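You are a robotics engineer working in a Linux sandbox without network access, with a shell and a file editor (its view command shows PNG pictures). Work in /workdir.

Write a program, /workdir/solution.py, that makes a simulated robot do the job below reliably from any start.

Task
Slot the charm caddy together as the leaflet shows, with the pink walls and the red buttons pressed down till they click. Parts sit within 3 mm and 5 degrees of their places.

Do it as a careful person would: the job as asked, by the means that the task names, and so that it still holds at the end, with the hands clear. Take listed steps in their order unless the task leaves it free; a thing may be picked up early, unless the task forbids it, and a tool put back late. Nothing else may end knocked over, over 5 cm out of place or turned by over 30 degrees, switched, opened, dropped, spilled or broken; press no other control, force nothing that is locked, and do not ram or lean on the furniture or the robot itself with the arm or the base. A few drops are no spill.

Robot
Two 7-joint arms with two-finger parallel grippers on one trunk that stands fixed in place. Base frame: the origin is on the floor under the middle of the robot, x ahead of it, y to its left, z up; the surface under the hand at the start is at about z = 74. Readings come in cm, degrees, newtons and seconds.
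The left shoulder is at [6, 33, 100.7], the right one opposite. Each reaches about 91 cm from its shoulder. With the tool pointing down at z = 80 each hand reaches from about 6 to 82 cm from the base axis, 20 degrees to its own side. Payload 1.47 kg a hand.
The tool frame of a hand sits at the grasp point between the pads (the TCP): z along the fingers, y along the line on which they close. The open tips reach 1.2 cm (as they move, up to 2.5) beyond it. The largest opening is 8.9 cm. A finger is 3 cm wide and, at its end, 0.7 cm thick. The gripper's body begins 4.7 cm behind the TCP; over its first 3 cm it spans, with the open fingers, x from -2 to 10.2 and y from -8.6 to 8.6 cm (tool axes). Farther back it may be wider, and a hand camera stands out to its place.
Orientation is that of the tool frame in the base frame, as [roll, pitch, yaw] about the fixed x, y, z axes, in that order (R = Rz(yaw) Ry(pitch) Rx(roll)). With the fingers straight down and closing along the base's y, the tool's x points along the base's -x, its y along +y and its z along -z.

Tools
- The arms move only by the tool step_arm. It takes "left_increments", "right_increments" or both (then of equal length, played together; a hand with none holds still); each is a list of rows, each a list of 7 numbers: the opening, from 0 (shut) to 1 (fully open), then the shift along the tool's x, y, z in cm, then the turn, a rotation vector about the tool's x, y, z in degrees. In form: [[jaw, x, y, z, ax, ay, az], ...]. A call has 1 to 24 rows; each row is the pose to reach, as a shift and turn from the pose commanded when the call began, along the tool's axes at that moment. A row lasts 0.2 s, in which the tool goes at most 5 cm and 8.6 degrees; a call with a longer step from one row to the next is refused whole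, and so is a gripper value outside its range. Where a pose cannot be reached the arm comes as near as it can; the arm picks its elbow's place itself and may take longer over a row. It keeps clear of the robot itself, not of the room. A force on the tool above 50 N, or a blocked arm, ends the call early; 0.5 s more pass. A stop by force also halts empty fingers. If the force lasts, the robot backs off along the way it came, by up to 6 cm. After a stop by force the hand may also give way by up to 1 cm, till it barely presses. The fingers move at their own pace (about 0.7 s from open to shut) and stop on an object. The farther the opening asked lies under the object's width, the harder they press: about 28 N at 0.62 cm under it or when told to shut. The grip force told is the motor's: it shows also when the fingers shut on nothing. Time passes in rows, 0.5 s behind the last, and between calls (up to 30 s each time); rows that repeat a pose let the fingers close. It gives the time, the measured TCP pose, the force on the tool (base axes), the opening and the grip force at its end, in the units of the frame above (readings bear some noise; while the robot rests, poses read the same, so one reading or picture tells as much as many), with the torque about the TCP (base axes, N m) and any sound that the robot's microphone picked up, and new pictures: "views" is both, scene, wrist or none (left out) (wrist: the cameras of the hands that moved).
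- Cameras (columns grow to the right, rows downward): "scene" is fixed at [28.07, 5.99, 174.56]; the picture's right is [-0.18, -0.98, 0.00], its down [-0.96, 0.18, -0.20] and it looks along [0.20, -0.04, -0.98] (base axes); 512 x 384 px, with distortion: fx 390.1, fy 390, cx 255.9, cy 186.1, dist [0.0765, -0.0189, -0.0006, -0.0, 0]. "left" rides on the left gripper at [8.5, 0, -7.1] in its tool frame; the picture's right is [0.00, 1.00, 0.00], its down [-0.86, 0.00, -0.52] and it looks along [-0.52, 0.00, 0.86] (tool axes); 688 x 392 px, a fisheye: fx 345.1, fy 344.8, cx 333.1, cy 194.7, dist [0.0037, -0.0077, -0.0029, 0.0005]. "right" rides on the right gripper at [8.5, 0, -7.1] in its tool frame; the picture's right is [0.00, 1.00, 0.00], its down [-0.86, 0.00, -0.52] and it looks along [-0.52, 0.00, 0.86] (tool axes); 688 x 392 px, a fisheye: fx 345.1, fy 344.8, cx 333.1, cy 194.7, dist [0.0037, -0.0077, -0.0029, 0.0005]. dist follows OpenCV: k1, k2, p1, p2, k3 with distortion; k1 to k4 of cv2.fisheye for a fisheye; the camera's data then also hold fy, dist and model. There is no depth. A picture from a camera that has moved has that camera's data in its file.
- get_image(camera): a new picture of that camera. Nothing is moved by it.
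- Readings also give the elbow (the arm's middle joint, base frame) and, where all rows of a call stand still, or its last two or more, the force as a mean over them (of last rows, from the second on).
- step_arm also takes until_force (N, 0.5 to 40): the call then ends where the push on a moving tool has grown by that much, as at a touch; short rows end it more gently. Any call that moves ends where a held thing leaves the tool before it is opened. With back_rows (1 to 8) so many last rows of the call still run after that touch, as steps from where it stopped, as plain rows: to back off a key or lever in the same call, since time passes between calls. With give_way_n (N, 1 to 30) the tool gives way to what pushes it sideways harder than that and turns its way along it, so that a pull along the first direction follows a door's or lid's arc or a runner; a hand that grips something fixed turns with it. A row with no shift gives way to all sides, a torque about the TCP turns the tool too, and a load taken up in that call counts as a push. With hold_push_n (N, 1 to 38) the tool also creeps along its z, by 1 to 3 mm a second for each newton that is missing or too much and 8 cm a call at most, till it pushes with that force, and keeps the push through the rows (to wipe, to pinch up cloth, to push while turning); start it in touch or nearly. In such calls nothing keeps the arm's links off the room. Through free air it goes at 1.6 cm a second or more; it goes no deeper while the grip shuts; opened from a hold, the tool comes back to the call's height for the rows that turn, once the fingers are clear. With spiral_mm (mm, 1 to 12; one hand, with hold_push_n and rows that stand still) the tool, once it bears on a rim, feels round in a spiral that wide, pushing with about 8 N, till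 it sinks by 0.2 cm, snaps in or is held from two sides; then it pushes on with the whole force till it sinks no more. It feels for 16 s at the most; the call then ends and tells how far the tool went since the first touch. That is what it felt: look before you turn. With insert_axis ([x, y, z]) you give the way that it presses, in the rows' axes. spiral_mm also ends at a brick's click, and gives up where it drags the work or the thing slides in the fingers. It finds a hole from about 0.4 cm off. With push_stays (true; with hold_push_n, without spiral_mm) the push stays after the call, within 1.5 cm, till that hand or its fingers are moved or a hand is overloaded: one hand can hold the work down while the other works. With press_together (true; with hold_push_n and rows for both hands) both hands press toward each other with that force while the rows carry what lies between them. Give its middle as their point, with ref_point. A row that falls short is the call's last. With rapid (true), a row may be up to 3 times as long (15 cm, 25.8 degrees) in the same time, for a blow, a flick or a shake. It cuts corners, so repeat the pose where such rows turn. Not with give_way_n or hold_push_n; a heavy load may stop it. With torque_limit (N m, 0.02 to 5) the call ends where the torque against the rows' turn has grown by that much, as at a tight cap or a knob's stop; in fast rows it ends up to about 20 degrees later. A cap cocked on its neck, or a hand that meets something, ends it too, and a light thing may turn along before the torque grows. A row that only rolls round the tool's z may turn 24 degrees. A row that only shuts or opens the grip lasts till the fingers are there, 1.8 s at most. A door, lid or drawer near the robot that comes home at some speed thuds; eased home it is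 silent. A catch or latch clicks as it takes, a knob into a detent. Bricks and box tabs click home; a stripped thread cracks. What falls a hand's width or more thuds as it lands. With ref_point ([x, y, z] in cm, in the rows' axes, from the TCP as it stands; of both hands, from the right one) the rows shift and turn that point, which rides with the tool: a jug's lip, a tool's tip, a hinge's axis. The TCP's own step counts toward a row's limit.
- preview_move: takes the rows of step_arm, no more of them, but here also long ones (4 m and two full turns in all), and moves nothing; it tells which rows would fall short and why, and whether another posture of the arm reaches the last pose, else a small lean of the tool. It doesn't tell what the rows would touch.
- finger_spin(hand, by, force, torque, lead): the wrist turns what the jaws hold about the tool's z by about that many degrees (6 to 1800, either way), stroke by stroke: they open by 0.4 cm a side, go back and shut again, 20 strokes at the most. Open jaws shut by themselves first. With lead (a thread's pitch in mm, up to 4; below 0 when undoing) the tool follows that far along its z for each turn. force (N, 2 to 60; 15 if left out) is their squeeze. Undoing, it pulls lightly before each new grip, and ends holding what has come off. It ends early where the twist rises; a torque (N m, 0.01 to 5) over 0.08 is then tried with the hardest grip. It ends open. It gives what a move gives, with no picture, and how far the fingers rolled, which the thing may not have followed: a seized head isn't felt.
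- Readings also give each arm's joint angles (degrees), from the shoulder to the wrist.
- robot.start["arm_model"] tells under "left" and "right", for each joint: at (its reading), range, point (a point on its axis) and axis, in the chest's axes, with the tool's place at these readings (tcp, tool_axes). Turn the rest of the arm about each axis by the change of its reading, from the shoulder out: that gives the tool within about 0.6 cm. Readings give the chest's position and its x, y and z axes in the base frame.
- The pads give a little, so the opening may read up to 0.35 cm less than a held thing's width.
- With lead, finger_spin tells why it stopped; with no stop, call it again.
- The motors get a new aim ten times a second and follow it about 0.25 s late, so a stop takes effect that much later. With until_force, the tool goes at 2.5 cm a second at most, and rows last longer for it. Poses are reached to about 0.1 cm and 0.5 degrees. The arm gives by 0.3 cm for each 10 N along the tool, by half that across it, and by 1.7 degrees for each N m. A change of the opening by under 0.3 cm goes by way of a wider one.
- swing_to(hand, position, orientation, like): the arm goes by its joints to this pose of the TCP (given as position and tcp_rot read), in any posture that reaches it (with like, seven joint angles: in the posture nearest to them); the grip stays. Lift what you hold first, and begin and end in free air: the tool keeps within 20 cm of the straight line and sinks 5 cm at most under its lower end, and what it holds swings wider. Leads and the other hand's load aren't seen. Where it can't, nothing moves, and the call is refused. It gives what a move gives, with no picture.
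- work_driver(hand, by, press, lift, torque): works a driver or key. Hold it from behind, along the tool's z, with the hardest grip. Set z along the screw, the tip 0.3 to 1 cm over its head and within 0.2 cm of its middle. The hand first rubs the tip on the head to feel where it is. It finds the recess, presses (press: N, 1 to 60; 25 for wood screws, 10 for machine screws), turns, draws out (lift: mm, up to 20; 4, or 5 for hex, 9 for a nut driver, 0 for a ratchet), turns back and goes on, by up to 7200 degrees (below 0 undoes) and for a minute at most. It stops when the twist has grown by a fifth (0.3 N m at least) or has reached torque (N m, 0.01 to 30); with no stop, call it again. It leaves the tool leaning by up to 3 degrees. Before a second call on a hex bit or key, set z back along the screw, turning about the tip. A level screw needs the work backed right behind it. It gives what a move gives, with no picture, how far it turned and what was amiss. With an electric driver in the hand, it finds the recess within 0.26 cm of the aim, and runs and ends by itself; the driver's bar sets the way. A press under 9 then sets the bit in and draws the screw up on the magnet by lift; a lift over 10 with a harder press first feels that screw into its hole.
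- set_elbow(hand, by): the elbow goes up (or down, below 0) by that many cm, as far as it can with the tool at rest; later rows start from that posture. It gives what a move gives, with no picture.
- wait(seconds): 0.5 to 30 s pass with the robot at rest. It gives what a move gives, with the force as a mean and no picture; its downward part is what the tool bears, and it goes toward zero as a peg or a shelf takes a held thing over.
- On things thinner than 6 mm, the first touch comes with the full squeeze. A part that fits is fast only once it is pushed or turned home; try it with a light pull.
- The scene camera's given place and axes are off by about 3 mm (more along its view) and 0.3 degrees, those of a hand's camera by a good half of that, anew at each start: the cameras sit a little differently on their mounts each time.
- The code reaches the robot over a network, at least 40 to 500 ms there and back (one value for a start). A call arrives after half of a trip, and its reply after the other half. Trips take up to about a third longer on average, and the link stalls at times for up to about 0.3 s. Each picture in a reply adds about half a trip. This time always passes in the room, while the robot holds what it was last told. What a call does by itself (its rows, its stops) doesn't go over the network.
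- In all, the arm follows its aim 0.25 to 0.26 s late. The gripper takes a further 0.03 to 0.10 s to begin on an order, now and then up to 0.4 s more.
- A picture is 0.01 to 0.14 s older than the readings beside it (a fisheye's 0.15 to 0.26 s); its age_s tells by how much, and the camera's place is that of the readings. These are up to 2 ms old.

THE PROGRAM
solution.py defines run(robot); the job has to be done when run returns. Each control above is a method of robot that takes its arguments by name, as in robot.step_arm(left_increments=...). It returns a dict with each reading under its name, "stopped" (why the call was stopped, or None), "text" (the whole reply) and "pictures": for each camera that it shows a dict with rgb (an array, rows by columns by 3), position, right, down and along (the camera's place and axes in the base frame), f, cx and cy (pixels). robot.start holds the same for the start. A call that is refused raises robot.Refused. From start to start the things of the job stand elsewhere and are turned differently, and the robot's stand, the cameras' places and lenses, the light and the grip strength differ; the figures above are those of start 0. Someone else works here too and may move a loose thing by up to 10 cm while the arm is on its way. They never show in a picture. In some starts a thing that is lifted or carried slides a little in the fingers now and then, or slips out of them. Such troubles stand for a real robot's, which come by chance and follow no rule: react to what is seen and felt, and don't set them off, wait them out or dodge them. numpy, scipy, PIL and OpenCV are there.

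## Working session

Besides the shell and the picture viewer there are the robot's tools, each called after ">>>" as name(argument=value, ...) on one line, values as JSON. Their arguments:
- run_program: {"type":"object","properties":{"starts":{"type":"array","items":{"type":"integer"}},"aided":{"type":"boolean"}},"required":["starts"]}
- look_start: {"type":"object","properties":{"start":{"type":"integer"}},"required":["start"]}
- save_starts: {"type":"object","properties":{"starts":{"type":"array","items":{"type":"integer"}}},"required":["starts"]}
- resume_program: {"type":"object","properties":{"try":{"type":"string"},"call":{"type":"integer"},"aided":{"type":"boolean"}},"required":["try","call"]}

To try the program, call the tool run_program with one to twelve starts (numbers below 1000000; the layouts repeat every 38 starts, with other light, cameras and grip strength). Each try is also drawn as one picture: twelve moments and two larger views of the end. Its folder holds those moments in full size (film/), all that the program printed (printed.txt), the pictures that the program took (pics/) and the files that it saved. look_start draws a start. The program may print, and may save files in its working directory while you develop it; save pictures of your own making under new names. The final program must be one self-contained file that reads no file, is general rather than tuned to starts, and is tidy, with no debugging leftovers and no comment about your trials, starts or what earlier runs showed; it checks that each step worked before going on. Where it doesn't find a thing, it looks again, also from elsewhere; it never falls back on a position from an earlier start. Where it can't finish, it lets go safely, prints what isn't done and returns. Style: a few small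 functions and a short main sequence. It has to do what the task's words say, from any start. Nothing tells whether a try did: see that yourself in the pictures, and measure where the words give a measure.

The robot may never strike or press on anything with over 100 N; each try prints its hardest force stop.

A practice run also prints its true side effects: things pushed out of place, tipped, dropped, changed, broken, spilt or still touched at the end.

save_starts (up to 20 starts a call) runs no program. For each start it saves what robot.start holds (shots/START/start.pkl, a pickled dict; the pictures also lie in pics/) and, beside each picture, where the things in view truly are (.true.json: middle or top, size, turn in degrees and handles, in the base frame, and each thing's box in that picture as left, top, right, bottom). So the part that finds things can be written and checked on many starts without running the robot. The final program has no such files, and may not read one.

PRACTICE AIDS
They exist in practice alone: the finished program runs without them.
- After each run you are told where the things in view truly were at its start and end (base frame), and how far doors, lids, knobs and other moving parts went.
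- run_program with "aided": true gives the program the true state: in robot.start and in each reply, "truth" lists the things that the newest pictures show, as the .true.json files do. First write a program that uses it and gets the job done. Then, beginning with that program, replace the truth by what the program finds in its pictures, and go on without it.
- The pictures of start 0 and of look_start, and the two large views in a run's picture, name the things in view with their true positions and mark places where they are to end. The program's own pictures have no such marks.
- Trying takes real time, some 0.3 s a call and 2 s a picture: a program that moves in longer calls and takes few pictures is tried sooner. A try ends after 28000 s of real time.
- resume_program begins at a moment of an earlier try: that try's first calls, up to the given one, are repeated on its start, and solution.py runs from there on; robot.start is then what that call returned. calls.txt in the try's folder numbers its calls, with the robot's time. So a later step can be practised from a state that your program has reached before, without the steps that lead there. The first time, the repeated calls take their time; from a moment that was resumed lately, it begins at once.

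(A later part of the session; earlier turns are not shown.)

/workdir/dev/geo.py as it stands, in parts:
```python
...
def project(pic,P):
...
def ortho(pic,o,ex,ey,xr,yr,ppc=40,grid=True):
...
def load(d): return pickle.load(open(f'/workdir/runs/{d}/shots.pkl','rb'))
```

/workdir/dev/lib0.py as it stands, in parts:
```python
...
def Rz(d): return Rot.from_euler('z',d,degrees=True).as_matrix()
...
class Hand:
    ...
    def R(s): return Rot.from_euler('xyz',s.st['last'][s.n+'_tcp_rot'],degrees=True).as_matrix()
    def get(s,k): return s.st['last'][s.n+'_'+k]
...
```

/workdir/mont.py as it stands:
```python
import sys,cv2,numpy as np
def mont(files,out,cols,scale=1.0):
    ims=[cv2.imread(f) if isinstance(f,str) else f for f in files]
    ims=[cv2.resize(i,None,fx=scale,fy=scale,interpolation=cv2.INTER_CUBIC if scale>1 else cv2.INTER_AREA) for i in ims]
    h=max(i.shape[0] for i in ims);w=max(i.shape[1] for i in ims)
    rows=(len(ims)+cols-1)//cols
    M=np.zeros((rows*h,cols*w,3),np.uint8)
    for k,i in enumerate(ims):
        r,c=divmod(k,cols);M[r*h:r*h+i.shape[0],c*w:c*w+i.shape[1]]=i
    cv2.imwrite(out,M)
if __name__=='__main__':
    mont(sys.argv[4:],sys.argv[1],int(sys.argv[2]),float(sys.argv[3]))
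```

>>> run_program(starts=[40,43,44,45,48,50,53,57,60,63,65,66], aided=true)

```text
start 40: the program ran to its end; ended at 21 s after 10 calls; force stops 0; side effects: none; picture: runs/009_start40/film.png
truly, at the start (base frame, cm): caddy floor middle [62.4, 3.9, 74.5], turned -32.0 degrees; divider middle [67.5, -19.2, 77.7], turned -73.0 degrees; end wall middle [69.0, -24.0, 81.3], turned -73.0 degrees; end wall middle [66.1, -14.4, 81.3], turned -73.0 degrees; handle bar middle [49.8, 28.8, 74.5], turned -82.0 degrees; long wall middle [61.9, 25.1, 78.1], turned -66.0 degrees; long wall middle [66.5, 27.1, 78.1], turned -66.0 degrees; locking button middle [46.2, -23.2, 74.7], turned -111.0 degrees; locking button middle [45.7, 11.5, 74.7], turned 88.0 degrees; flower head middle [58.2, -54.0, 74.6], turned 3.0 degrees; flower head middle [58.1, -62.7, 74.6], turned -59.0 degrees; address label middle [62.3, 45.5, 81.5], turned -90.0 degrees; slotted block middle [64.2, 26.1, 75.5], turned -66.0 degrees; flower head middle [67.0, -54.2, 74.6], turned -90.0 degrees; flower head middle [67.2, -62.3, 74.6], turned 34.0 degrees; flower head middle [67.2, -45.6, 74.6], turned -28.0 degrees
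truly, at the end (base frame, cm): caddy floor middle [62.4, 3.9, 74.5], turned -32.0 degrees; divider middle [67.5, -19.2, 77.7], turned -73.0 degrees; end wall middle [69.0, -24.0, 81.3], turned -73.0 degrees; end wall middle [66.1, -14.4, 81.3], turned -73.0 degrees; handle bar middle [49.8, 28.8, 74.5], turned -82.0 degrees; long wall middle [61.9, 25.1, 78.1], turned -66.0 degrees; long wall middle [66.5, 27.1, 78.1], turned -66.0 degrees; locking button middle [46.2, -23.2, 74.7], turned -111.0 degrees; locking button middle [45.7, 11.5, 74.7], turned 88.0 degrees; slotted block middle [67.5, -19.2, 75.5], turned 17.0 degrees; address label middle [62.3, 45.5, 81.5], turned -90.0 degrees; label feeder middle [66.1, 45.5, 77.7], turned -90.0 degrees

start 43: the program ran to its end; ended at 15 s after 8 calls; force stops 0; side effects: none; picture: runs/009_start43/film.png
truly, at the start (base frame, cm): caddy floor middle [60.5, 8.3, 74.5], turned -53.0 degrees; divider middle [59.4, -12.4, 77.7], turned -90.0 degrees; end wall middle [59.4, -17.4, 81.3], turned -90.0 degrees; end wall middle [59.4, -7.4, 81.3], turned -90.0 degrees; handle bar middle [74.6, 26.5, 74.5], turned 94.0 degrees; long wall middle [57.3, 31.6, 78.1], turned -107.0 degrees; long wall middle [62.1, 30.2, 78.1], turned -107.0 degrees; locking button middle [45.0, 16.3, 74.7], turned 149.0 degrees; locking button middle [47.9, -17.6, 74.7], turned 146.0 degrees; slotted block middle [59.4, -12.4, 75.5], turned 0.0 degrees; slotted block middle [59.7, 30.9, 75.5], turned -107.0 degrees; address label middle [62.3, 50.5, 81.5], turned -90.0 degrees
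truly, at the end (base frame, cm): caddy floor middle [60.5, 8.3, 74.5], turned -53.0 degrees; divider middle [59.4, -12.4, 77.7], turned -90.0 degrees; end wall middle [59.4, -17.4, 81.3], turned -90.0 degrees; end wall middle [59.4, -7.4, 81.3], turned -90.0 degrees; handle bar middle [74.6, 26.5, 74.5], turned 94.0 degrees; long wall middle [57.3, 31.6, 78.1], turned -107.0 degrees; long wall middle [62.1, 30.2, 78.1], turned -107.0 degrees; locking button middle [45.0, 16.3, 74.7], turned 149.0 degrees; locking button middle [47.9, -17.6, 74.7], turned 146.0 degrees; slotted block middle [59.4, -12.4, 75.5], turned 0.0 degrees; address label middle [62.3, 50.5, 81.5], turned -90.0 degrees; slotted block middle [59.7, 30.9, 75.5], turned -107.0 degrees; label feeder middle [66.1, 50.5, 77.7], turned -90.0 degrees

start 44: the program ran to its end; ended at 15 s after 8 calls; force stops 0; side effects: none; picture: runs/009_start44/film.png
truly, at the start (base frame, cm): caddy floor middle [58.7, 10.5, 74.5], turned -7.0 degrees; divider middle [53.5, -10.6, 77.7], turned -52.0 degrees; end wall middle [56.6, -14.6, 81.3], turned -52.0 degrees; end wall middle [50.4, -6.7, 81.3], turned -52.0 degrees; handle bar middle [46.1, 34.6, 74.5], turned 40.0 degrees; long wall middle [60.9, 29.9, 78.1], turned -79.0 degrees; long wall middle [65.8, 30.9, 78.1], turned -79.0 degrees; locking button middle [71.6, -4.2, 74.7], turned -158.0 degrees; locking button middle [41.8, 3.6, 74.7], turned -141.0 degrees; address label middle [57.3, 50.5, 81.5], turned -90.0 degrees; slotted block middle [53.5, -10.6, 75.5], turned 38.0 degrees; slotted block middle [63.4, 30.4, 75.5], turned -79.0 degrees; label feeder middle [61.1, 50.5, 77.7], turned -90.0 degrees
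truly, at the end (base frame, cm): caddy floor middle [58.7, 10.5, 74.5], turned -7.0 degrees; divider middle [53.5, -10.6, 77.7], turned -52.0 degrees; end wall middle [56.6, -14.6, 81.3], turned -52.0 degrees; end wall middle [50.4, -6.7, 81.3], turned -52.0 degrees; handle bar middle [46.1, 34.6, 74.5], turned 40.0 degrees; long wall middle [60.9, 29.9, 78.1], turned -79.0 degrees; long wall middle [65.8, 30.9, 78.1], turned -79.0 degrees; locking button middle [71.6, -4.2, 74.7], turned -158.0 degrees; locking button middle [41.8, 3.6, 74.7], turned -141.0 degrees; slotted block middle [53.5, -10.6, 75.5], turned 38.0 degrees; address label middle [57.3, 50.5, 81.5], turned -90.0 degrees; label feeder middle [61.1, 50.5, 77.7], turned -90.0 degrees; slotted block middle [63.4, 30.4, 75.5], turned -79.0 degrees; blue tape gun middle [54.9, 65.4, 76.9], turned 10.0 degrees

start 45: the program ran to its end; ended at 17 s after 8 calls; force stops 0; side effects: none; picture: runs/009_start45/film.png
truly, at the start (base frame, cm): caddy floor middle [62.2, -1.6, 74.5], turned -89.0 degrees; divider middle [71.5, -23.6, 77.7], turned -98.0 degrees; end wall middle [70.8, -28.6, 81.3], turned -98.0 degrees; end wall middle [72.2, -18.7, 81.3], turned -98.0 degrees; handle bar middle [50.3, 3.6, 74.5], turned 83.0 degrees; long wall middle [70.0, 20.2, 78.1], turned -99.0 degrees; long wall middle [74.9, 19.4, 78.1], turned -99.0 degrees; locking button middle [76.7, 1.6, 74.7], turned -123.0 degrees; locking button middle [73.1, -34.6, 74.7], turned 169.0 degrees; slotted block middle [71.5, -23.6, 75.5], turned -8.0 degrees; slotted block middle [72.4, 19.8, 75.5], turned -99.0 degrees; flower head middle [67.2, -50.5, 74.6], turned -28.0 degrees; address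 label middle [62.3, 40.5, 81.5], turned -90.0 degrees; flower head middle [58.2, -58.9, 74.6], turned 3.0 degrees; leaf collar middle [76.0, -53.0, 74.7], turned -106.0 degrees; label feeder middle [66.1, 40.5, 77.7], turned -90.0 degrees
truly, at the end (base frame, cm): caddy floor middle [62.2, -1.6, 74.5], turned -89.0 degrees; divider middle [71.5, -23.6, 77.7], turned -98.0 degrees; end wall middle [70.8, -28.6, 81.3], turned -98.0 degrees; end wall middle [72.2, -18.7, 81.3], turned -98.0 degrees; handle bar middle [50.3, 3.6, 74.5], turned 83.0 degrees; long wall middle [70.0, 20.2, 78.1], turned -99.0 degrees; long wall middle [74.9, 19.4, 78.1], turned -99.0 degrees; locking button middle [76.7, 1.6, 74.7], turned -123.0 degrees; locking button middle [73.1, -34.6, 74.7], turned 169.0 degrees; address label middle [62.3, 40.5, 81.5], turned -90.0 degrees; slotted block middle [71.5, -23.6, 75.5], turned -8.0 degrees; blue tape gun middle [59.9, 55.4, 76.9], turned 10.0 degrees; label feeder middle [66.1, 40.5, 77.7], turned -90.0 degrees

start 48: the program ran to its end; ended at 20 s after 10 calls; force stops 0; side effects: none; picture: runs/009_start48/film.png
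truly, at the start (base frame, cm): caddy floor middle [70.4, -6.0, 74.5], turned -68.0 degrees; divider middle [68.6, -27.4, 77.7], turned -73.0 degrees; end wall middle [70.0, -32.2, 81.3], turned -73.0 degrees; end wall middle [67.1, -22.6, 81.3], turned -73.0 degrees; handle bar middle [58.3, 17.0, 74.5], turned 121.0 degrees; long wall middle [76.3, 15.7, 78.1], turned -91.0 degrees; long wall middle [81.3, 15.7, 78.1], turned -91.0 degrees; locking button middle [49.9, 1.8, 74.7], turned -84.0 degrees; locking button middle [57.2, 0.6, 74.7], turned -170.0 degrees; flower head middle [63.2, -63.9, 74.6], turned 3.0 degrees; address label middle [67.3, 35.5, 81.5], turned -90.0 degrees; flower head middle [63.2, -72.6, 74.6], turned -59.0 degrees; label feeder middle [71.1, 35.5, 77.7], turned -90.0 degrees; flower head middle [72.1, -64.2, 74.6], turned -90.0 degrees; flower head middle [72.2, -55.5, 74.6], turned -28.0 degrees
truly, at the end (base frame, cm): caddy floor middle [70.4, -6.0, 74.5], turned -68.0 degrees; divider middle [68.6, -27.4, 77.7], turned -73.0 degrees; end wall middle [70.0, -32.2, 81.3], turned -73.0 degrees; end wall middle [67.1, -22.6, 81.3], turned -73.0 degrees; handle bar middle [58.3, 17.0, 74.5], turned 121.0 degrees; long wall middle [76.3, 15.7, 78.1], turned -91.0 degrees; long wall middle [81.3, 15.7, 78.1], turned -91.0 degrees; locking button middle [49.9, 1.8, 74.7], turned -84.0 degrees; locking button middle [57.2, 0.6, 74.7], turned -170.0 degrees; slotted block middle [68.6, -27.4, 75.5], turned 17.0 degrees; address label middle [67.3, 35.5, 81.5], turned -90.0 degrees

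start 50: the program ran to its end; ended at 13 s after 8 calls; force stops 0; side effects: none; picture: runs/009_start50/film.png
truly, at the start (base frame, cm): caddy floor middle [64.0, 12.0, 74.5], turned -90.0 degrees; divider middle [70.4, -8.7, 77.7], turned -63.0 degrees; end wall middle [72.7, -13.1, 81.3], turned -63.0 degrees; end wall middle [68.1, -4.3, 81.3], turned -63.0 degrees; handle bar middle [54.6, 28.7, 74.5], turned -20.0 degrees; long wall middle [69.0, 32.4, 78.1], turned -87.0 degrees; long wall middle [74.0, 32.7, 78.1], turned -87.0 degrees; locking button middle [47.2, 14.0, 74.7], turned -28.0 degrees; locking button middle [75.9, 13.8, 74.7], turned 105.0 degrees; slotted block middle [70.4, -8.7, 75.5], turned 27.0 degrees; flower head middle [67.2, -35.5, 74.6], turned -28.0 degrees
truly, at the end (base frame, cm): caddy floor middle [64.0, 12.0, 74.5], turned -90.0 degrees; divider middle [70.4, -8.7, 77.7], turned -63.0 degrees; end wall middle [72.7, -13.1, 81.3], turned -63.0 degrees; end wall middle [68.1, -4.3, 81.3], turned -63.0 degrees; handle bar middle [54.6, 28.7, 74.5], turned -20.0 degrees; long wall middle [69.0, 32.4, 78.1], turned -87.0 degrees; long wall middle [74.0, 32.7, 78.1], turned -87.0 degrees; locking button middle [47.2, 14.0, 74.7], turned -28.0 degrees; locking button middle [75.9, 13.8, 74.7], turned 105.0 degrees; slotted block middle [70.4, -8.7, 75.5], turned 27.0 degrees; address label middle [62.3, 55.5, 81.5], turned -90.0 degrees; flower head middle [67.2, -35.5, 74.6], turned -28.0 degrees

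start 53: the program ran to its end; ended at 14 s after 8 calls; force stops 0; side effects: none; picture: runs/009_start53/film.png
truly, at the start (base frame, cm): caddy floor middle [63.5, 8.1, 74.5], turned 120.0 degrees; divider middle [69.1, -12.3, 77.7], turned -100.0 degrees; end wall middle [68.2, -17.3, 81.3], turned -100.0 degrees; end wall middle [70.0, -7.4, 81.3], turned -100.0 degrees; handle bar middle [47.6, 33.0, 74.5], turned 114.0 degrees; long wall middle [60.0, 30.7, 78.1], turned -80.0 degrees; long wall middle [65.0, 31.6, 78.1], turned -80.0 degrees; locking button middle [43.6, -3.6, 74.7], turned 117.0 degrees; locking button middle [80.4, -20.2, 74.7], turned 66.0 degrees; slotted block middle [62.5, 31.2, 75.5], turned -80.0 degrees; address label middle [62.3, 50.5, 81.5], turned -90.0 degrees; label feeder middle [66.1, 50.5, 77.7], turned -90.0 degrees; slotted block middle [69.1, -12.3, 75.5], turned -10.0 degrees
truly, at the end (base frame, cm): caddy floor middle [63.5, 8.1, 74.5], turned 120.0 degrees; divider middle [69.1, -12.3, 77.7], turned -100.0 degrees; end wall middle [68.2, -17.3, 81.3], turned -100.0 degrees; end wall middle [70.0, -7.4, 81.3], turned -100.0 degrees; handle bar middle [47.6, 33.0, 74.5], turned 114.0 degrees; long wall middle [60.0, 30.7, 78.1], turned -80.0 degrees; long wall middle [65.0, 31.6, 78.1], turned -80.0 degrees; locking button middle [43.6, -3.6, 74.7], turned 117.0 degrees; locking button middle [80.4, -20.2, 74.7], turned 66.0 degrees; slotted block middle [69.1, -12.3, 75.5], turned -10.0 degrees; address label middle [62.3, 50.5, 81.5], turned -90.0 degrees; slotted block middle [62.5, 31.2, 75.5], turned -80.0 degrees; label feeder middle [66.1, 50.5, 77.7], turned -90.0 degrees

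start 57: the program ran to its end; ended at 13 s after 8 calls; force stops 0; side effects: none; picture: runs/009_start57/film.png
truly, at the start (base frame, cm): caddy floor middle [65.9, 6.2, 74.5], turned -109.0 degrees; divider middle [71.1, -17.1, 77.7], turned -104.0 degrees; end wall middle [69.8, -21.9, 81.3], turned -104.0 degrees; end wall middle [72.3, -12.2, 81.3], turned -104.0 degrees; handle bar middle [52.1, 29.0, 74.5], turned 67.0 degrees; long wall middle [63.3, 27.8, 78.1], turned -87.0 degrees; long wall middle [68.3, 28.0, 78.1], turned -87.0 degrees; locking button middle [52.9, -14.0, 74.7], turned 159.0 degrees; locking button middle [51.6, 3.4, 74.7], turned -28.0 degrees; slotted block middle [65.8, 27.9, 75.5], turned -87.0 degrees; address label middle [62.3, 45.5, 81.5], turned -90.0 degrees; slotted block middle [71.1, -17.1, 75.5], turned -14.0 degrees; label feeder middle [66.1, 45.5, 77.7], turned -90.0 degrees
truly, at the end (base frame, cm): caddy floor middle [65.9, 6.2, 74.5], turned -109.0 degrees; divider middle [71.1, -17.1, 77.7], turned -104.0 degrees; end wall middle [69.8, -21.9, 81.3], turned -104.0 degrees; end wall middle [72.3, -12.2, 81.3], turned -104.0 degrees; handle bar middle [52.1, 29.0, 74.5], turned 67.0 degrees; long wall middle [63.3, 27.8, 78.1], turned -87.0 degrees; long wall middle [68.3, 28.0, 78.1], turned -87.0 degrees; locking button middle [52.9, -14.0, 74.7], turned 159.0 degrees; locking button middle [51.6, 3.4, 74.7], turned -28.0 degrees; address label middle [62.3, 45.5, 81.5], turned -90.0 degrees; slotted block middle [71.1, -17.1, 75.5], turned -14.0 degrees; label feeder middle [66.1, 45.5, 77.7], turned -90.0 degrees; blue tape gun middle [59.9, 60.4, 76.9], turned 10.0 degrees

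start 60: the program ran to its end; ended at 12 s after 8 calls; force stops 0; side effects: none; picture: runs/009_start60/film.png
truly, at the start (base frame, cm): caddy floor middle [73.1, 8.9, 74.5], turned -36.0 degrees; divider middle [70.2, -16.5, 77.7], turned -94.0 degrees; end wall middle [69.8, -21.5, 81.3], turned -94.0 degrees; end wall middle [70.6, -11.5, 81.3], turned -94.0 degrees; handle bar middle [50.3, 3.5, 74.5], turned 90.0 degrees; long wall middle [76.2, 31.5, 78.1], turned -99.0 degrees; long wall middle [81.2, 30.8, 78.1], turned -99.0 degrees; locking button middle [56.6, 1.6, 74.7], turned -113.0 degrees; locking button middle [57.8, -16.3, 74.7], turned 169.0 degrees; slotted block middle [70.2, -16.5, 75.5], turned -4.0 degrees
truly, at the end (base frame, cm): caddy floor middle [73.1, 8.9, 74.5], turned -36.0 degrees; divider middle [70.2, -16.5, 77.7], turned -94.0 degrees; end wall middle [69.8, -21.5, 81.3], turned -94.0 degrees; end wall middle [70.6, -11.5, 81.3], turned -94.0 degrees; handle bar middle [50.3, 3.5, 74.5], turned 90.0 degrees; long wall middle [76.2, 31.5, 78.1], turned -99.0 degrees; long wall middle [81.2, 30.8, 78.1], turned -99.0 degrees; locking button middle [56.6, 1.6, 74.7], turned -113.0 degrees; locking button middle [57.8, -16.3, 74.7], turned 169.0 degrees; slotted block middle [70.2, -16.5, 75.5], turned -4.0 degrees; address label middle [67.3, 50.5, 81.5], turned -90.0 degrees

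start 63: the program ran to its end; ended at 16 s after 8 calls; force stops 0; side effects: none; picture: runs/009_start63/film.png
truly, at the start (base frame, cm): caddy floor middle [65.1, 14.1, 74.5], turned 3.0 degrees; divider middle [66.4, -6.3, 77.7], turned -106.0 degrees; end wall middle [65.1, -11.2, 81.3], turned -106.0 degrees; end wall middle [67.8, -1.5, 81.3], turned -106.0 degrees; handle bar middle [48.1, 37.0, 74.5], turned -34.0 degrees; long wall middle [65.2, 37.7, 78.1], turned -108.0 degrees; long wall middle [69.9, 36.1, 78.1], turned -108.0 degrees; locking button middle [48.1, 21.2, 74.7], turned -102.0 degrees; locking button middle [55.1, -12.2, 74.7], turned 112.0 degrees; slotted block middle [66.4, -6.3, 75.5], turned -16.0 degrees; flower head middle [67.2, -35.5, 74.6], turned -28.0 degrees; slotted block middle [67.5, 36.9, 75.5], turned -108.0 degrees; flower head middle [58.2, -43.9, 74.6], turned 3.0 degrees
truly, at the end (base frame, cm): caddy floor middle [65.1, 14.1, 74.5], turned 3.0 degrees; divider middle [66.4, -6.3, 77.7], turned -106.0 degrees; end wall middle [65.1, -11.2, 81.3], turned -106.0 degrees; end wall middle [67.8, -1.5, 81.3], turned -106.0 degrees; handle bar middle [48.1, 37.0, 74.5], turned -34.0 degrees; long wall middle [65.2, 37.7, 78.1], turned -108.0 degrees; long wall middle [69.9, 36.1, 78.1], turned -108.0 degrees; locking button middle [48.1, 21.2, 74.7], turned -102.0 degrees; locking button middle [55.1, -12.2, 74.7], turned 112.0 degrees; slotted block middle [66.4, -6.3, 75.5], turned -16.0 degrees; address label middle [62.3, 55.5, 81.5], turned -90.0 degrees; flower head middle [67.2, -35.5, 74.6], turned -28.0 degrees

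start 65: the program ran to its end; ended at 15 s after 8 calls; force stops 0; side effects: none; picture: runs/009_start65/film.png
truly, at the start (base frame, cm): caddy floor middle [74.4, -6.3, 74.5], turned 79.0 degrees; divider middle [54.2, -19.2, 77.7], turned -97.0 degrees; end wall middle [53.6, -24.2, 81.3], turned -97.0 degrees; end wall middle [54.8, -14.3, 81.3], turned -97.0 degrees; handle bar middle [50.9, 33.3, 74.5], turned 141.0 degrees; long wall middle [66.7, 24.3, 78.1], turned -85.0 degrees; long wall middle [71.7, 24.7, 78.1], turned -85.0 degrees; locking button middle [46.8, 3.1, 74.7], turned -151.0 degrees; locking button middle [46.2, -1.7, 74.7], turned -23.0 degrees; slotted block middle [54.2, -19.2, 75.5], turned -7.0 degrees; address label middle [62.3, 45.5, 81.5], turned -90.0 degrees; slotted block middle [69.2, 24.5, 75.5], turned -85.0 degrees
truly, at the end (base frame, cm): caddy floor middle [74.4, -6.3, 74.5], turned 79.0 degrees; divider middle [54.2, -19.2, 77.7], turned -97.0 degrees; end wall middle [53.6, -24.2, 81.3], turned -97.0 degrees; end wall middle [54.8, -14.3, 81.3], turned -97.0 degrees; handle bar middle [50.9, 33.3, 74.5], turned 141.0 degrees; long wall middle [66.7, 24.3, 78.1], turned -85.0 degrees; long wall middle [71.7, 24.7, 78.1], turned -85.0 degrees; locking button middle [46.8, 3.1, 74.7], turned -151.0 degrees; locking button middle [46.2, -1.7, 74.7], turned -23.0 degrees; slotted block middle [54.2, -19.2, 75.5], turned -7.0 degrees; address label middle [62.3, 45.5, 81.5], turned -90.0 degrees; label feeder middle [66.1, 45.5, 77.7], turned -90.0 degrees; blue tape gun middle [59.9, 60.4, 76.9], turned 10.0 degrees

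start 66: the program ran to its end; ended at 17 s after 8 calls; force stops 0; side effects: none; picture: runs/009_start66/film.png
truly, at the start (base frame, cm): caddy floor middle [64.7, 16.6, 74.5], turned 118.0 degrees; divider middle [65.1, -8.8, 77.7], turned -52.0 degrees; end wall middle [68.2, -12.8, 81.3], turned -52.0 degrees; end wall middle [62.1, -4.8, 81.3], turned -52.0 degrees; handle bar middle [47.9, 31.3, 74.5], turned 62.0 degrees; long wall middle [58.3, 38.6, 78.1], turned -84.0 degrees; long wall middle [63.3, 39.1, 78.1], turned -84.0 degrees; locking button middle [49.6, -7.8, 74.7], turned 59.0 degrees; locking button middle [44.8, 15.3, 74.7], turned 67.0 degrees; slotted block middle [60.8, 38.8, 75.5], turned -84.0 degrees; address label middle [57.3, 55.5, 81.5], turned -90.0 degrees; slotted block middle [65.1, -8.8, 75.5], turned 38.0 degrees; label feeder middle [61.1, 55.5, 77.7], turned -90.0 degrees
truly, at the end (base frame, cm): caddy floor middle [64.7, 16.6, 74.5], turned 118.0 degrees; divider middle [65.1, -8.8, 77.7], turned -52.0 degrees; end wall middle [68.2, -12.8, 81.3], turned -52.0 degrees; end wall middle [62.1, -4.8, 81.3], turned -52.0 degrees; handle bar middle [47.9, 31.3, 74.5], turned 62.0 degrees; long wall middle [58.3, 38.6, 78.1], turned -84.0 degrees; long wall middle [63.3, 39.1, 78.1], turned -84.0 degrees; locking button middle [49.6, -7.8, 74.7], turned 59.0 degrees; locking button middle [44.8, 15.3, 74.7], turned 67.0 degrees; slotted block middle [65.1, -8.8, 75.5], turned 38.0 degrees; address label middle [57.3, 55.5, 81.5], turned -90.0 degrees; slotted block middle [60.8, 38.8, 75.5], turned -84.0 degrees; flower head middle [62.2, -35.6, 74.6], turned -28.0 degrees; label feeder middle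 [61.1, 55.5, 77.7], turned -90.0 degrees
```

```bash
cd /workdir; python3 - <<'E'
exec(open('/workdir/dev/geo.py').read())
S=load('005_start0');l=S[8]['last'];R=Rot.from_euler('xyz',l['left_tcp_rot'],degrees=True).as_matrix()
a=ortho(S[8]['pic'],l['left_position'],-R[:,0],-R[:,2],(-12,10),(-8,14),25)
S=load('006_start0');l=S[5]['last'];R=Rz(-3)
b=ortho(S[5]['pic'],np.array([55.4,-14.5,87.2])+.3*R[:,1],R[:,0],[0,0,1],(-13,9),(-4,18),25)
S=load('007_start0');R=Rz(-4)
c=ortho(S[2]['pic'],np.array([55.2,-19.3,75.2])+.3*R[:,1],R[:,0],[0,0,1],(-7,7),(-1,13),39)
ims=[load(f'009_start{s}')[0]['pic']['rgb'][:,:,::-1] for s in (48,60,45)]
mont([a,b,c]+ims,'v/a.png',3,1)
E
```

```text
(no output)
```

View /workdir/v/a.png

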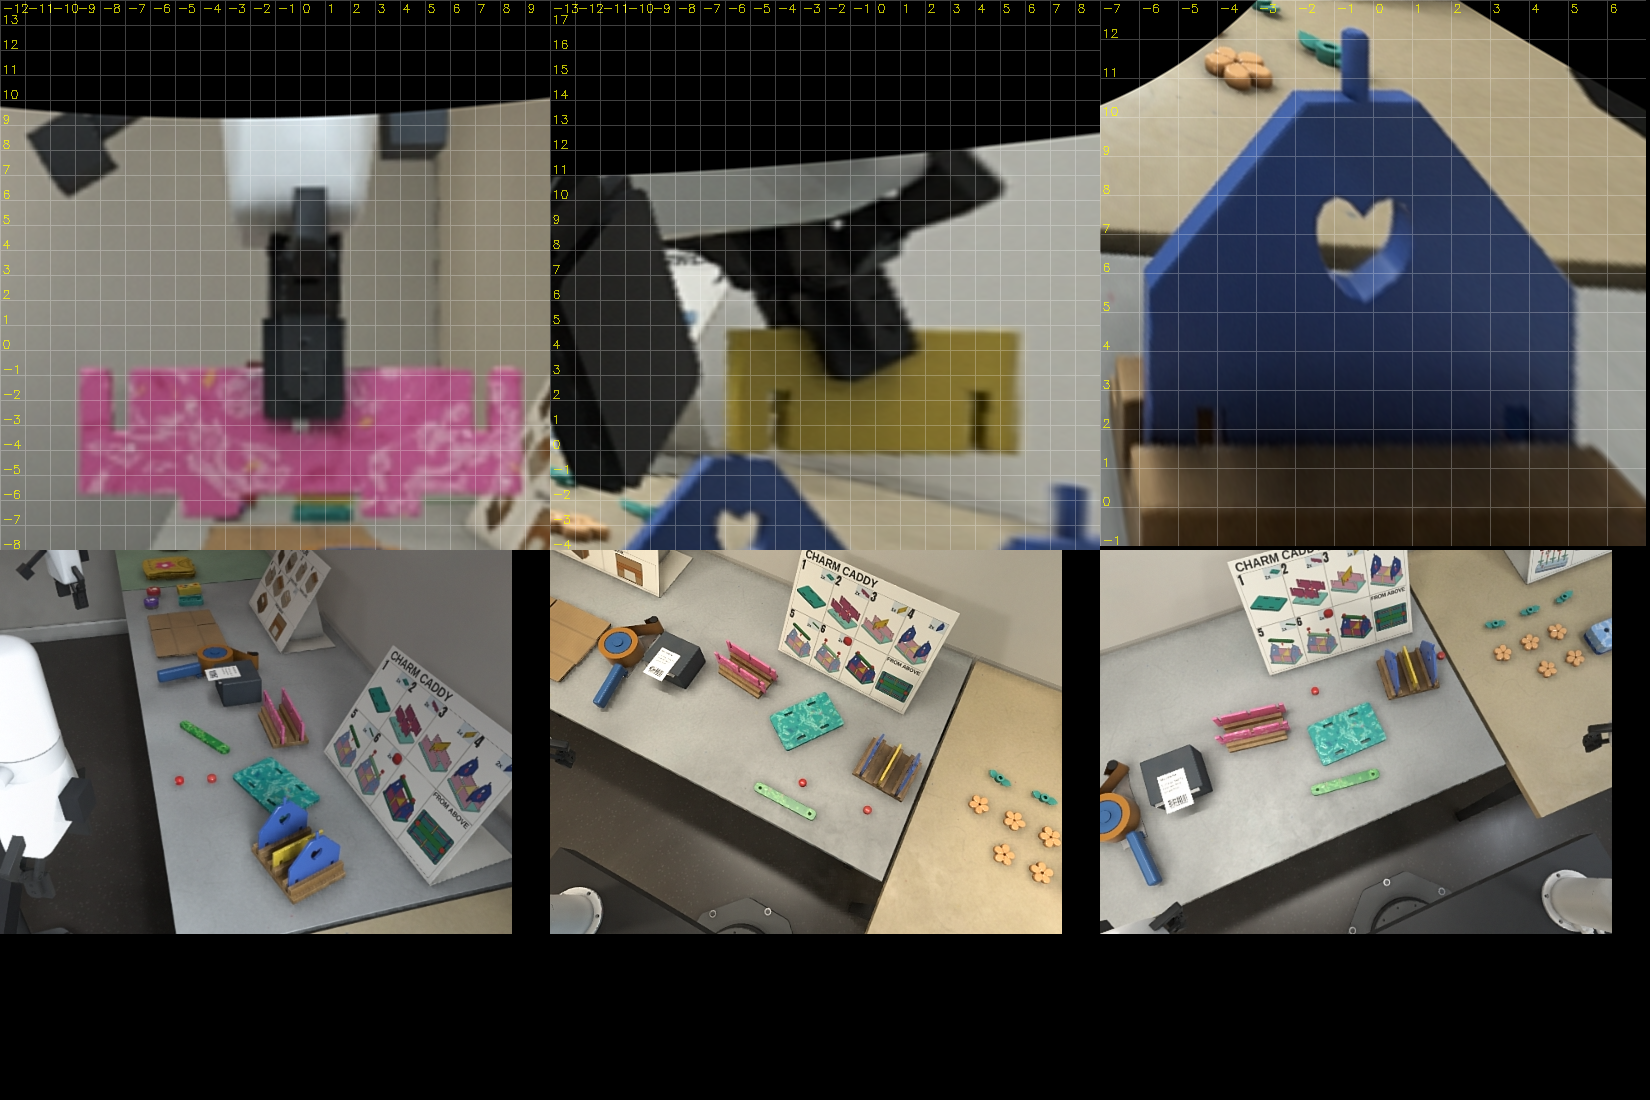

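```bash
cd /workdir; mkdir -p src; cat > src/a_geom.py <<'E'
"""Slot the charm caddy together: long walls, divider, end walls, handle bar, buttons.

Lengths are in cm, angles in degrees, poses are 4 x 4 matrices in the base frame.
A part's frame has its origin at the middle of its foot, x along it and z up.
"""
from functools import lru_cache
from itertools import product

import cv2
import numpy as np
from scipy import ndimage
from scipy.optimize import least_squares
from scipy.spatial.transform import Rotation

TABLE = 74.0
UP = np.array([0.0, 0.0, 1.0])


class Trouble(Exception):
    """A step did not work out."""


# ---------------------------------------------------------------- poses

def pose(place=(0, 0, 0), yaw=0.0, pitch=0.0, roll=0.0):
    T = np.eye(4)
    T[:3, :3] = Rotation.from_euler("xyz", [roll, pitch, yaw], degrees=True).as_matrix()
    T[:3, 3] = place
    return T


def apply(T, points):
    return np.asarray(points, float) @ T[:3, :3].T + T[:3, 3]


def shifted(T, by):
    T = T.copy()
    T[:3, 3] += by
    return T


def inv(T):
    return np.linalg.inv(T)


def yaw_of(T):
    return np.degrees(np.arctan2(-T[0, 1], T[1, 1]))


def turn_of(T):
    return Rotation.from_matrix(T[:3, :3]).as_rotvec(degrees=True)


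def twist(values):
    """The pose of a shift and a rotation vector."""
    T = pose(values[:3])
    T[:3, :3] = Rotation.from_rotvec(values[3:6], degrees=True).as_matrix()
    return T


def norm(v, axis=-1):
    return np.linalg.norm(v, axis=axis)


def unit(v):
    return v / (norm(v)[..., None] + 1e-12)


# ---------------------------------------------------------------- the kit

def mirrored(half):
    return list(half) + [(-u, v) for u, v in half[::-1] if u != 0]


def rounded(half_x, half_y, radius, centre=(0, 0), steps=5):
    ring = []
    for k, (sx, sy) in enumerate([(1, 1), (-1, 1), (-1, -1), (1, -1)]):
        for a in np.radians(90 * k + 90 * (np.arange(steps) + 0.5) / steps):
            ring.append((centre[0] + sx * (half_x - radius) + radius * np.cos(a),
                         centre[1] + sy * (half_y - radius) + radius * np.sin(a)))
    return ring


def subdivided(ring, step):
    ring = np.asarray(ring, float)
    return np.vstack([np.linspace(a, b, int(norm(b - a) / step) + 1, endpoint=False)
                      for a, b in zip(ring, np.roll(ring, -1, 0))])


class Shape:
    """A coloured plate: a counter-clockwise outline with holes, standing or lying."""

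    def __init__(self, name, colour, outline, holes, thickness, standing):
        self.name, self.colour, self.thickness, self.standing = name, colour, thickness, standing
        axes = np.array([[1.0, 0, 0], [0, 0, 1], [0, -1, 0]]) if standing else np.eye(3)
        lift = np.zeros(3) if standing else UP * thickness / 2
        rings = [outline] + [hole[::-1] for hole in holes]
        self.half = axes[2] * thickness / 2
        self.rings = [subdivided(ring, 1.5) @ axes[:2] + lift for ring in rings]
        self.corners = np.vstack([self.rings[0] + self.half, self.rings[0] - self.half])
        self.height = self.corners[:, 2].max()
        self.middle = UP * self.height / 2
        edges = [e for ring in rings for e in self._edges(np.asarray(ring) @ axes[:2] + lift)]
        self.points, self.tangents, self.faces_a, self.faces_b = np.array(edges).transpose(1, 0, 2)

    def _edges(self, ring):
        """Points on the convex edges, each with its direction and its two faces' normals."""
        across = unit(self.half)
        for before, a, b in zip(np.roll(ring, 1, 0), ring, np.roll(ring, -1, 0)):
            side, last = np.cross(unit(b - a), across), np.cross(unit(a - before), across)
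            count = max(1, round(norm(b - a) / 0.25))
            for i, sign in product(range(count), (1, -1)):
                yield a + (b - a) * (i + 0.5) / count + sign * self.half, unit(b - a), side, sign * across
            if np.cross(last, side) @ across > 0:
                for s in np.linspace(-0.6, 0.6, 4):
                    yield a + s * self.half, across, last, side


def notch(x, mouth, end):
    return [(x + 0.36, mouth), (x + 0.36, end), (x - 0.36, end), (x - 0.36, mouth)]


CROSS_FOOT = notch(4.0, 0, 2.5)[::-1] + [(5.6, 0)]
HEART = mirrored([(0, 5.3), (1.05, 6.35), (1.2, 7.1), (0.95, 7.7), (0.5, 7.85), (0, 7.4)])[:-1] + [(-1.05, 6.35)]
FLOOR = Shape("floor", "teal", rounded(9.0, 5.8, 0.8),
              [rounded(1.26, 0.36, 0.01, c, 1) for c in product((-3.6, 3.6), (-4.0, 4.0))], 1.0, False)
LONG_WALL = Shape("long wall", "pink", mirrored(
    [(2.4, 0.9), (2.4, 0), (4.8, 0), (4.8, 0.9), (8.8, 0.9), (8.8, 5.9)]
    + notch(7.2, 5.9, 3.4) + notch(0, 5.9, 3.4)[:2]), [], 0.6, True)
DIVIDER = Shape("divider", "yellow", mirrored(CROSS_FOOT + [(5.6, 5.0)]), [], 0.6, True)
END_WALL = Shape("end wall", "blue", mirrored(
    CROSS_FOOT + [(5.6, 5.5), (1.4, 10.4), (0.3, 10.4), (0.3, 12.2)]), [HEART], 0.6, True)
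BAR = Shape("handle bar", "green", rounded(8.8, 1.3, 1.2),
            [rounded(0.37, 0.37, 0.37, (x, 0), 2) for x in (-7.2, 7.2)], 1.0, False)
BUTTON = Shape("button", "red", rounded(1.05, 1.05, 1.05), [], 1.4, False)


class Part:
    def __init__(self, shape, T=None):
        self.shape, self.T = shape, T

    @property
    def place(self):
        return self.T[:3, 3]
E
sed -i 's/^HEART = .*/HEART = mirrored([(0, 5.3), (1.05, 6.35), (1.2, 7.1), (0.95, 7.7), (0.5, 7.85), (0, 7.4)])/' src/a_geom.py
cat > dev/data.py <<'E'
import glob,json,pickle,sys
sys.path.insert(0,'/workdir')
from mont import mont
NAMES={'caddy floor':FLOOR,'long wall':LONG_WALL,'divider':DIVIDER,'end wall':END_WALL,'handle bar':BAR,'locking button':BUTTON}
def true_parts(T):
    out=[]
    for t in T:
        s=NAMES.get(t['name'])
        if s is None: continue
        yaw=t['yaw']+(90 if s in(DIVIDER,END_WALL) else 0)
        out.append(Part(s,pose(np.array(t['centre'])-s.middle,yaw)))
    return out
def samples(cams=('scene','left','right')):
    for s in range(38):
        st=pickle.load(open(f'/workdir/shots/{s}/start.pkl','rb'))
        T={}
        for c in ('scene','left','right'):
            for x in json.load(open(f'/workdir/shots/{s}/pics/000_{c}.true.json'))['things']: T[(x['name'],tuple(x['centre']))]=x
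        for c in cams: yield f's{s}{c}',st['pictures'][c],list(T.values())
    for d in sorted(glob.glob('/workdir/runs/00[89]_*')):
        S=pickle.load(open(d+'/shots.pkl','rb'));T={}
        for x in S:
            for t in x['truth']: T[(t['name'],tuple(t['centre']))]=t
        for x in S:
            if x['cam'] in cams: yield d.split('_')[-1]+x['cam'],x['pic'],list(T.values())
E
python3 - <<'E'
exec(open('/workdir/dev/geo.py').read())
exec(open('/workdir/src/a_geom.py').read());exec(open('/workdir/dev/data.py').read())
print([len(s.points) for s in NAMES.values()])
print([np.round(p['position']).astype(int).tolist() for n,p,T in samples(('scene',))])
import collections
D=collections.defaultdict(list);G=[]
for n,pic,T in samples():
    rgb=pic['rgb'].astype(np.float32)
    mx=rgb.max(2);mn=rgb.min(2);g=rgb[(mx>70)&(mx<245)&(mx-mn<0.2*mx)]
    gain=np.median(g/g.mean(1,keepdims=True),0);G.append(gain)
    hsv=cv2.cvtColor(rgb/gain/255,cv2.COLOR_RGB2HSV)
    for p in true_parts(T):
        m=np.zeros(mx.shape,np.uint8);c=apply(p.T,p.shape.corners)
        if p.shape.standing: c[:,2]=np.maximum(c[:,2],77.5)
        cv2.fillConvexPoly(m,cv2.convexHull(project(pic,c).astype(np.int32)),1)
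        m=cv2.erode(m,np.ones((3,3)))
        v=hsv[(m>0)&(hsv[...,1]>0.1)&(hsv[...,2]>0.15)]
        D[p.shape.colour].append(v)
print(np.percentile(G,[0,5,50,95,100],axis=0).round(2))
for c,v in D.items():
    v=np.vstack(v);h=np.histogram(v[v[:,1]>0.3,0],np.arange(0,361,5))[0];k=h.argmax()*5+2.5
    d=(v[:,0]-k+180)%360-180;s=abs(d)<25
    print(c,k,'hue',np.percentile(d[s],[1,5,50,95,99]).round(),'sat',np.percentile(v[s,1],[1,5,50,95]).round(2),'val',np.percentile(v[s,2],[1,5,50,95]).round(2),s.mean().round(2))
E
```

```text
[752, 572, 372, 530, 432, 120]
[[28, 6, 175], [39, 4, 176], [35, -23, 186], [1, -6, 203], [38, -11, 172], [43, 16, 175], [25, -10, 188], [35, -2, 176], [46, 1, 177], [16, 94, 189], [48, -27, 174], [21, -67, 133], [18, -7, 182], [40, 65, 155], [28, 24, 205], [27, -36, 183], [37, -2, 174], [-5, -94, 136], [34, 31, 175], [41, 67, 149], [29, 27, 172], [37, -4, 176], [26, 4, 207], [22, -72, 165], [39, -45, 153], [40, -31, 187], [38, -7, 193], [30, 38, 207], [2, 4, 217], [35, 64, 140], [39, -7, 180], [58, 58, 154], [22, 46, 204], [38, -16, 175], [34, 0, 171], [39, 4, 177], [50, -35, 172], [28, 0, 172], [58, 58, 154], [36, -7, 187], [28, 2, 170], [37, 2, 172], [30, 10, 173], [44, -90, 154], [38, 14, 173], [19, -7, 176], [30, 22, 207], [33, -12, 170], [44, -6, 170], [45, 20, 177], [31, 13, 175]]
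[[0.94 0.99 0.89]
 [0.97 1.   0.92]
 [1.01 1.01 0.97]
 [1.06 1.03 1.02]
 [1.08 1.04 1.05]]
teal 177.5 hue [-12.  -6.  -1.   4.  10.] sat [0.19 0.33 0.57 0.71] val [0.22 0.36 0.6  0.78] 0.99
yellow 47.5 hue [-13.  -6.  -1.   2.   5.] sat [0.17 0.38 0.65 0.79] val [0.22 0.27 0.47 0.88] 0.71
blue 222.5 hue [-4. -2.  1. 10. 19.] sat [0.15 0.25 0.54 0.65] val [0.21 0.27 0.43 0.7 ] 0.96
green 132.5 hue [-23. -20.  -8.   1.   5.] sat [0.14 0.2  0.46 0.64] val [0.24 0.35 0.59 0.79] 0.97
pink 337.5 hue [-9. -6.  1. 11. 18.] sat [0.16 0.32 0.53 0.61] val [0.34 0.41 0.59 0.88] 0.98
red 2.5 hue [-12.  -7.  -2.   0.   2.] sat [0.12 0.21 0.59 0.73] val [0.29 0.38 0.68 0.91] 0.99
```

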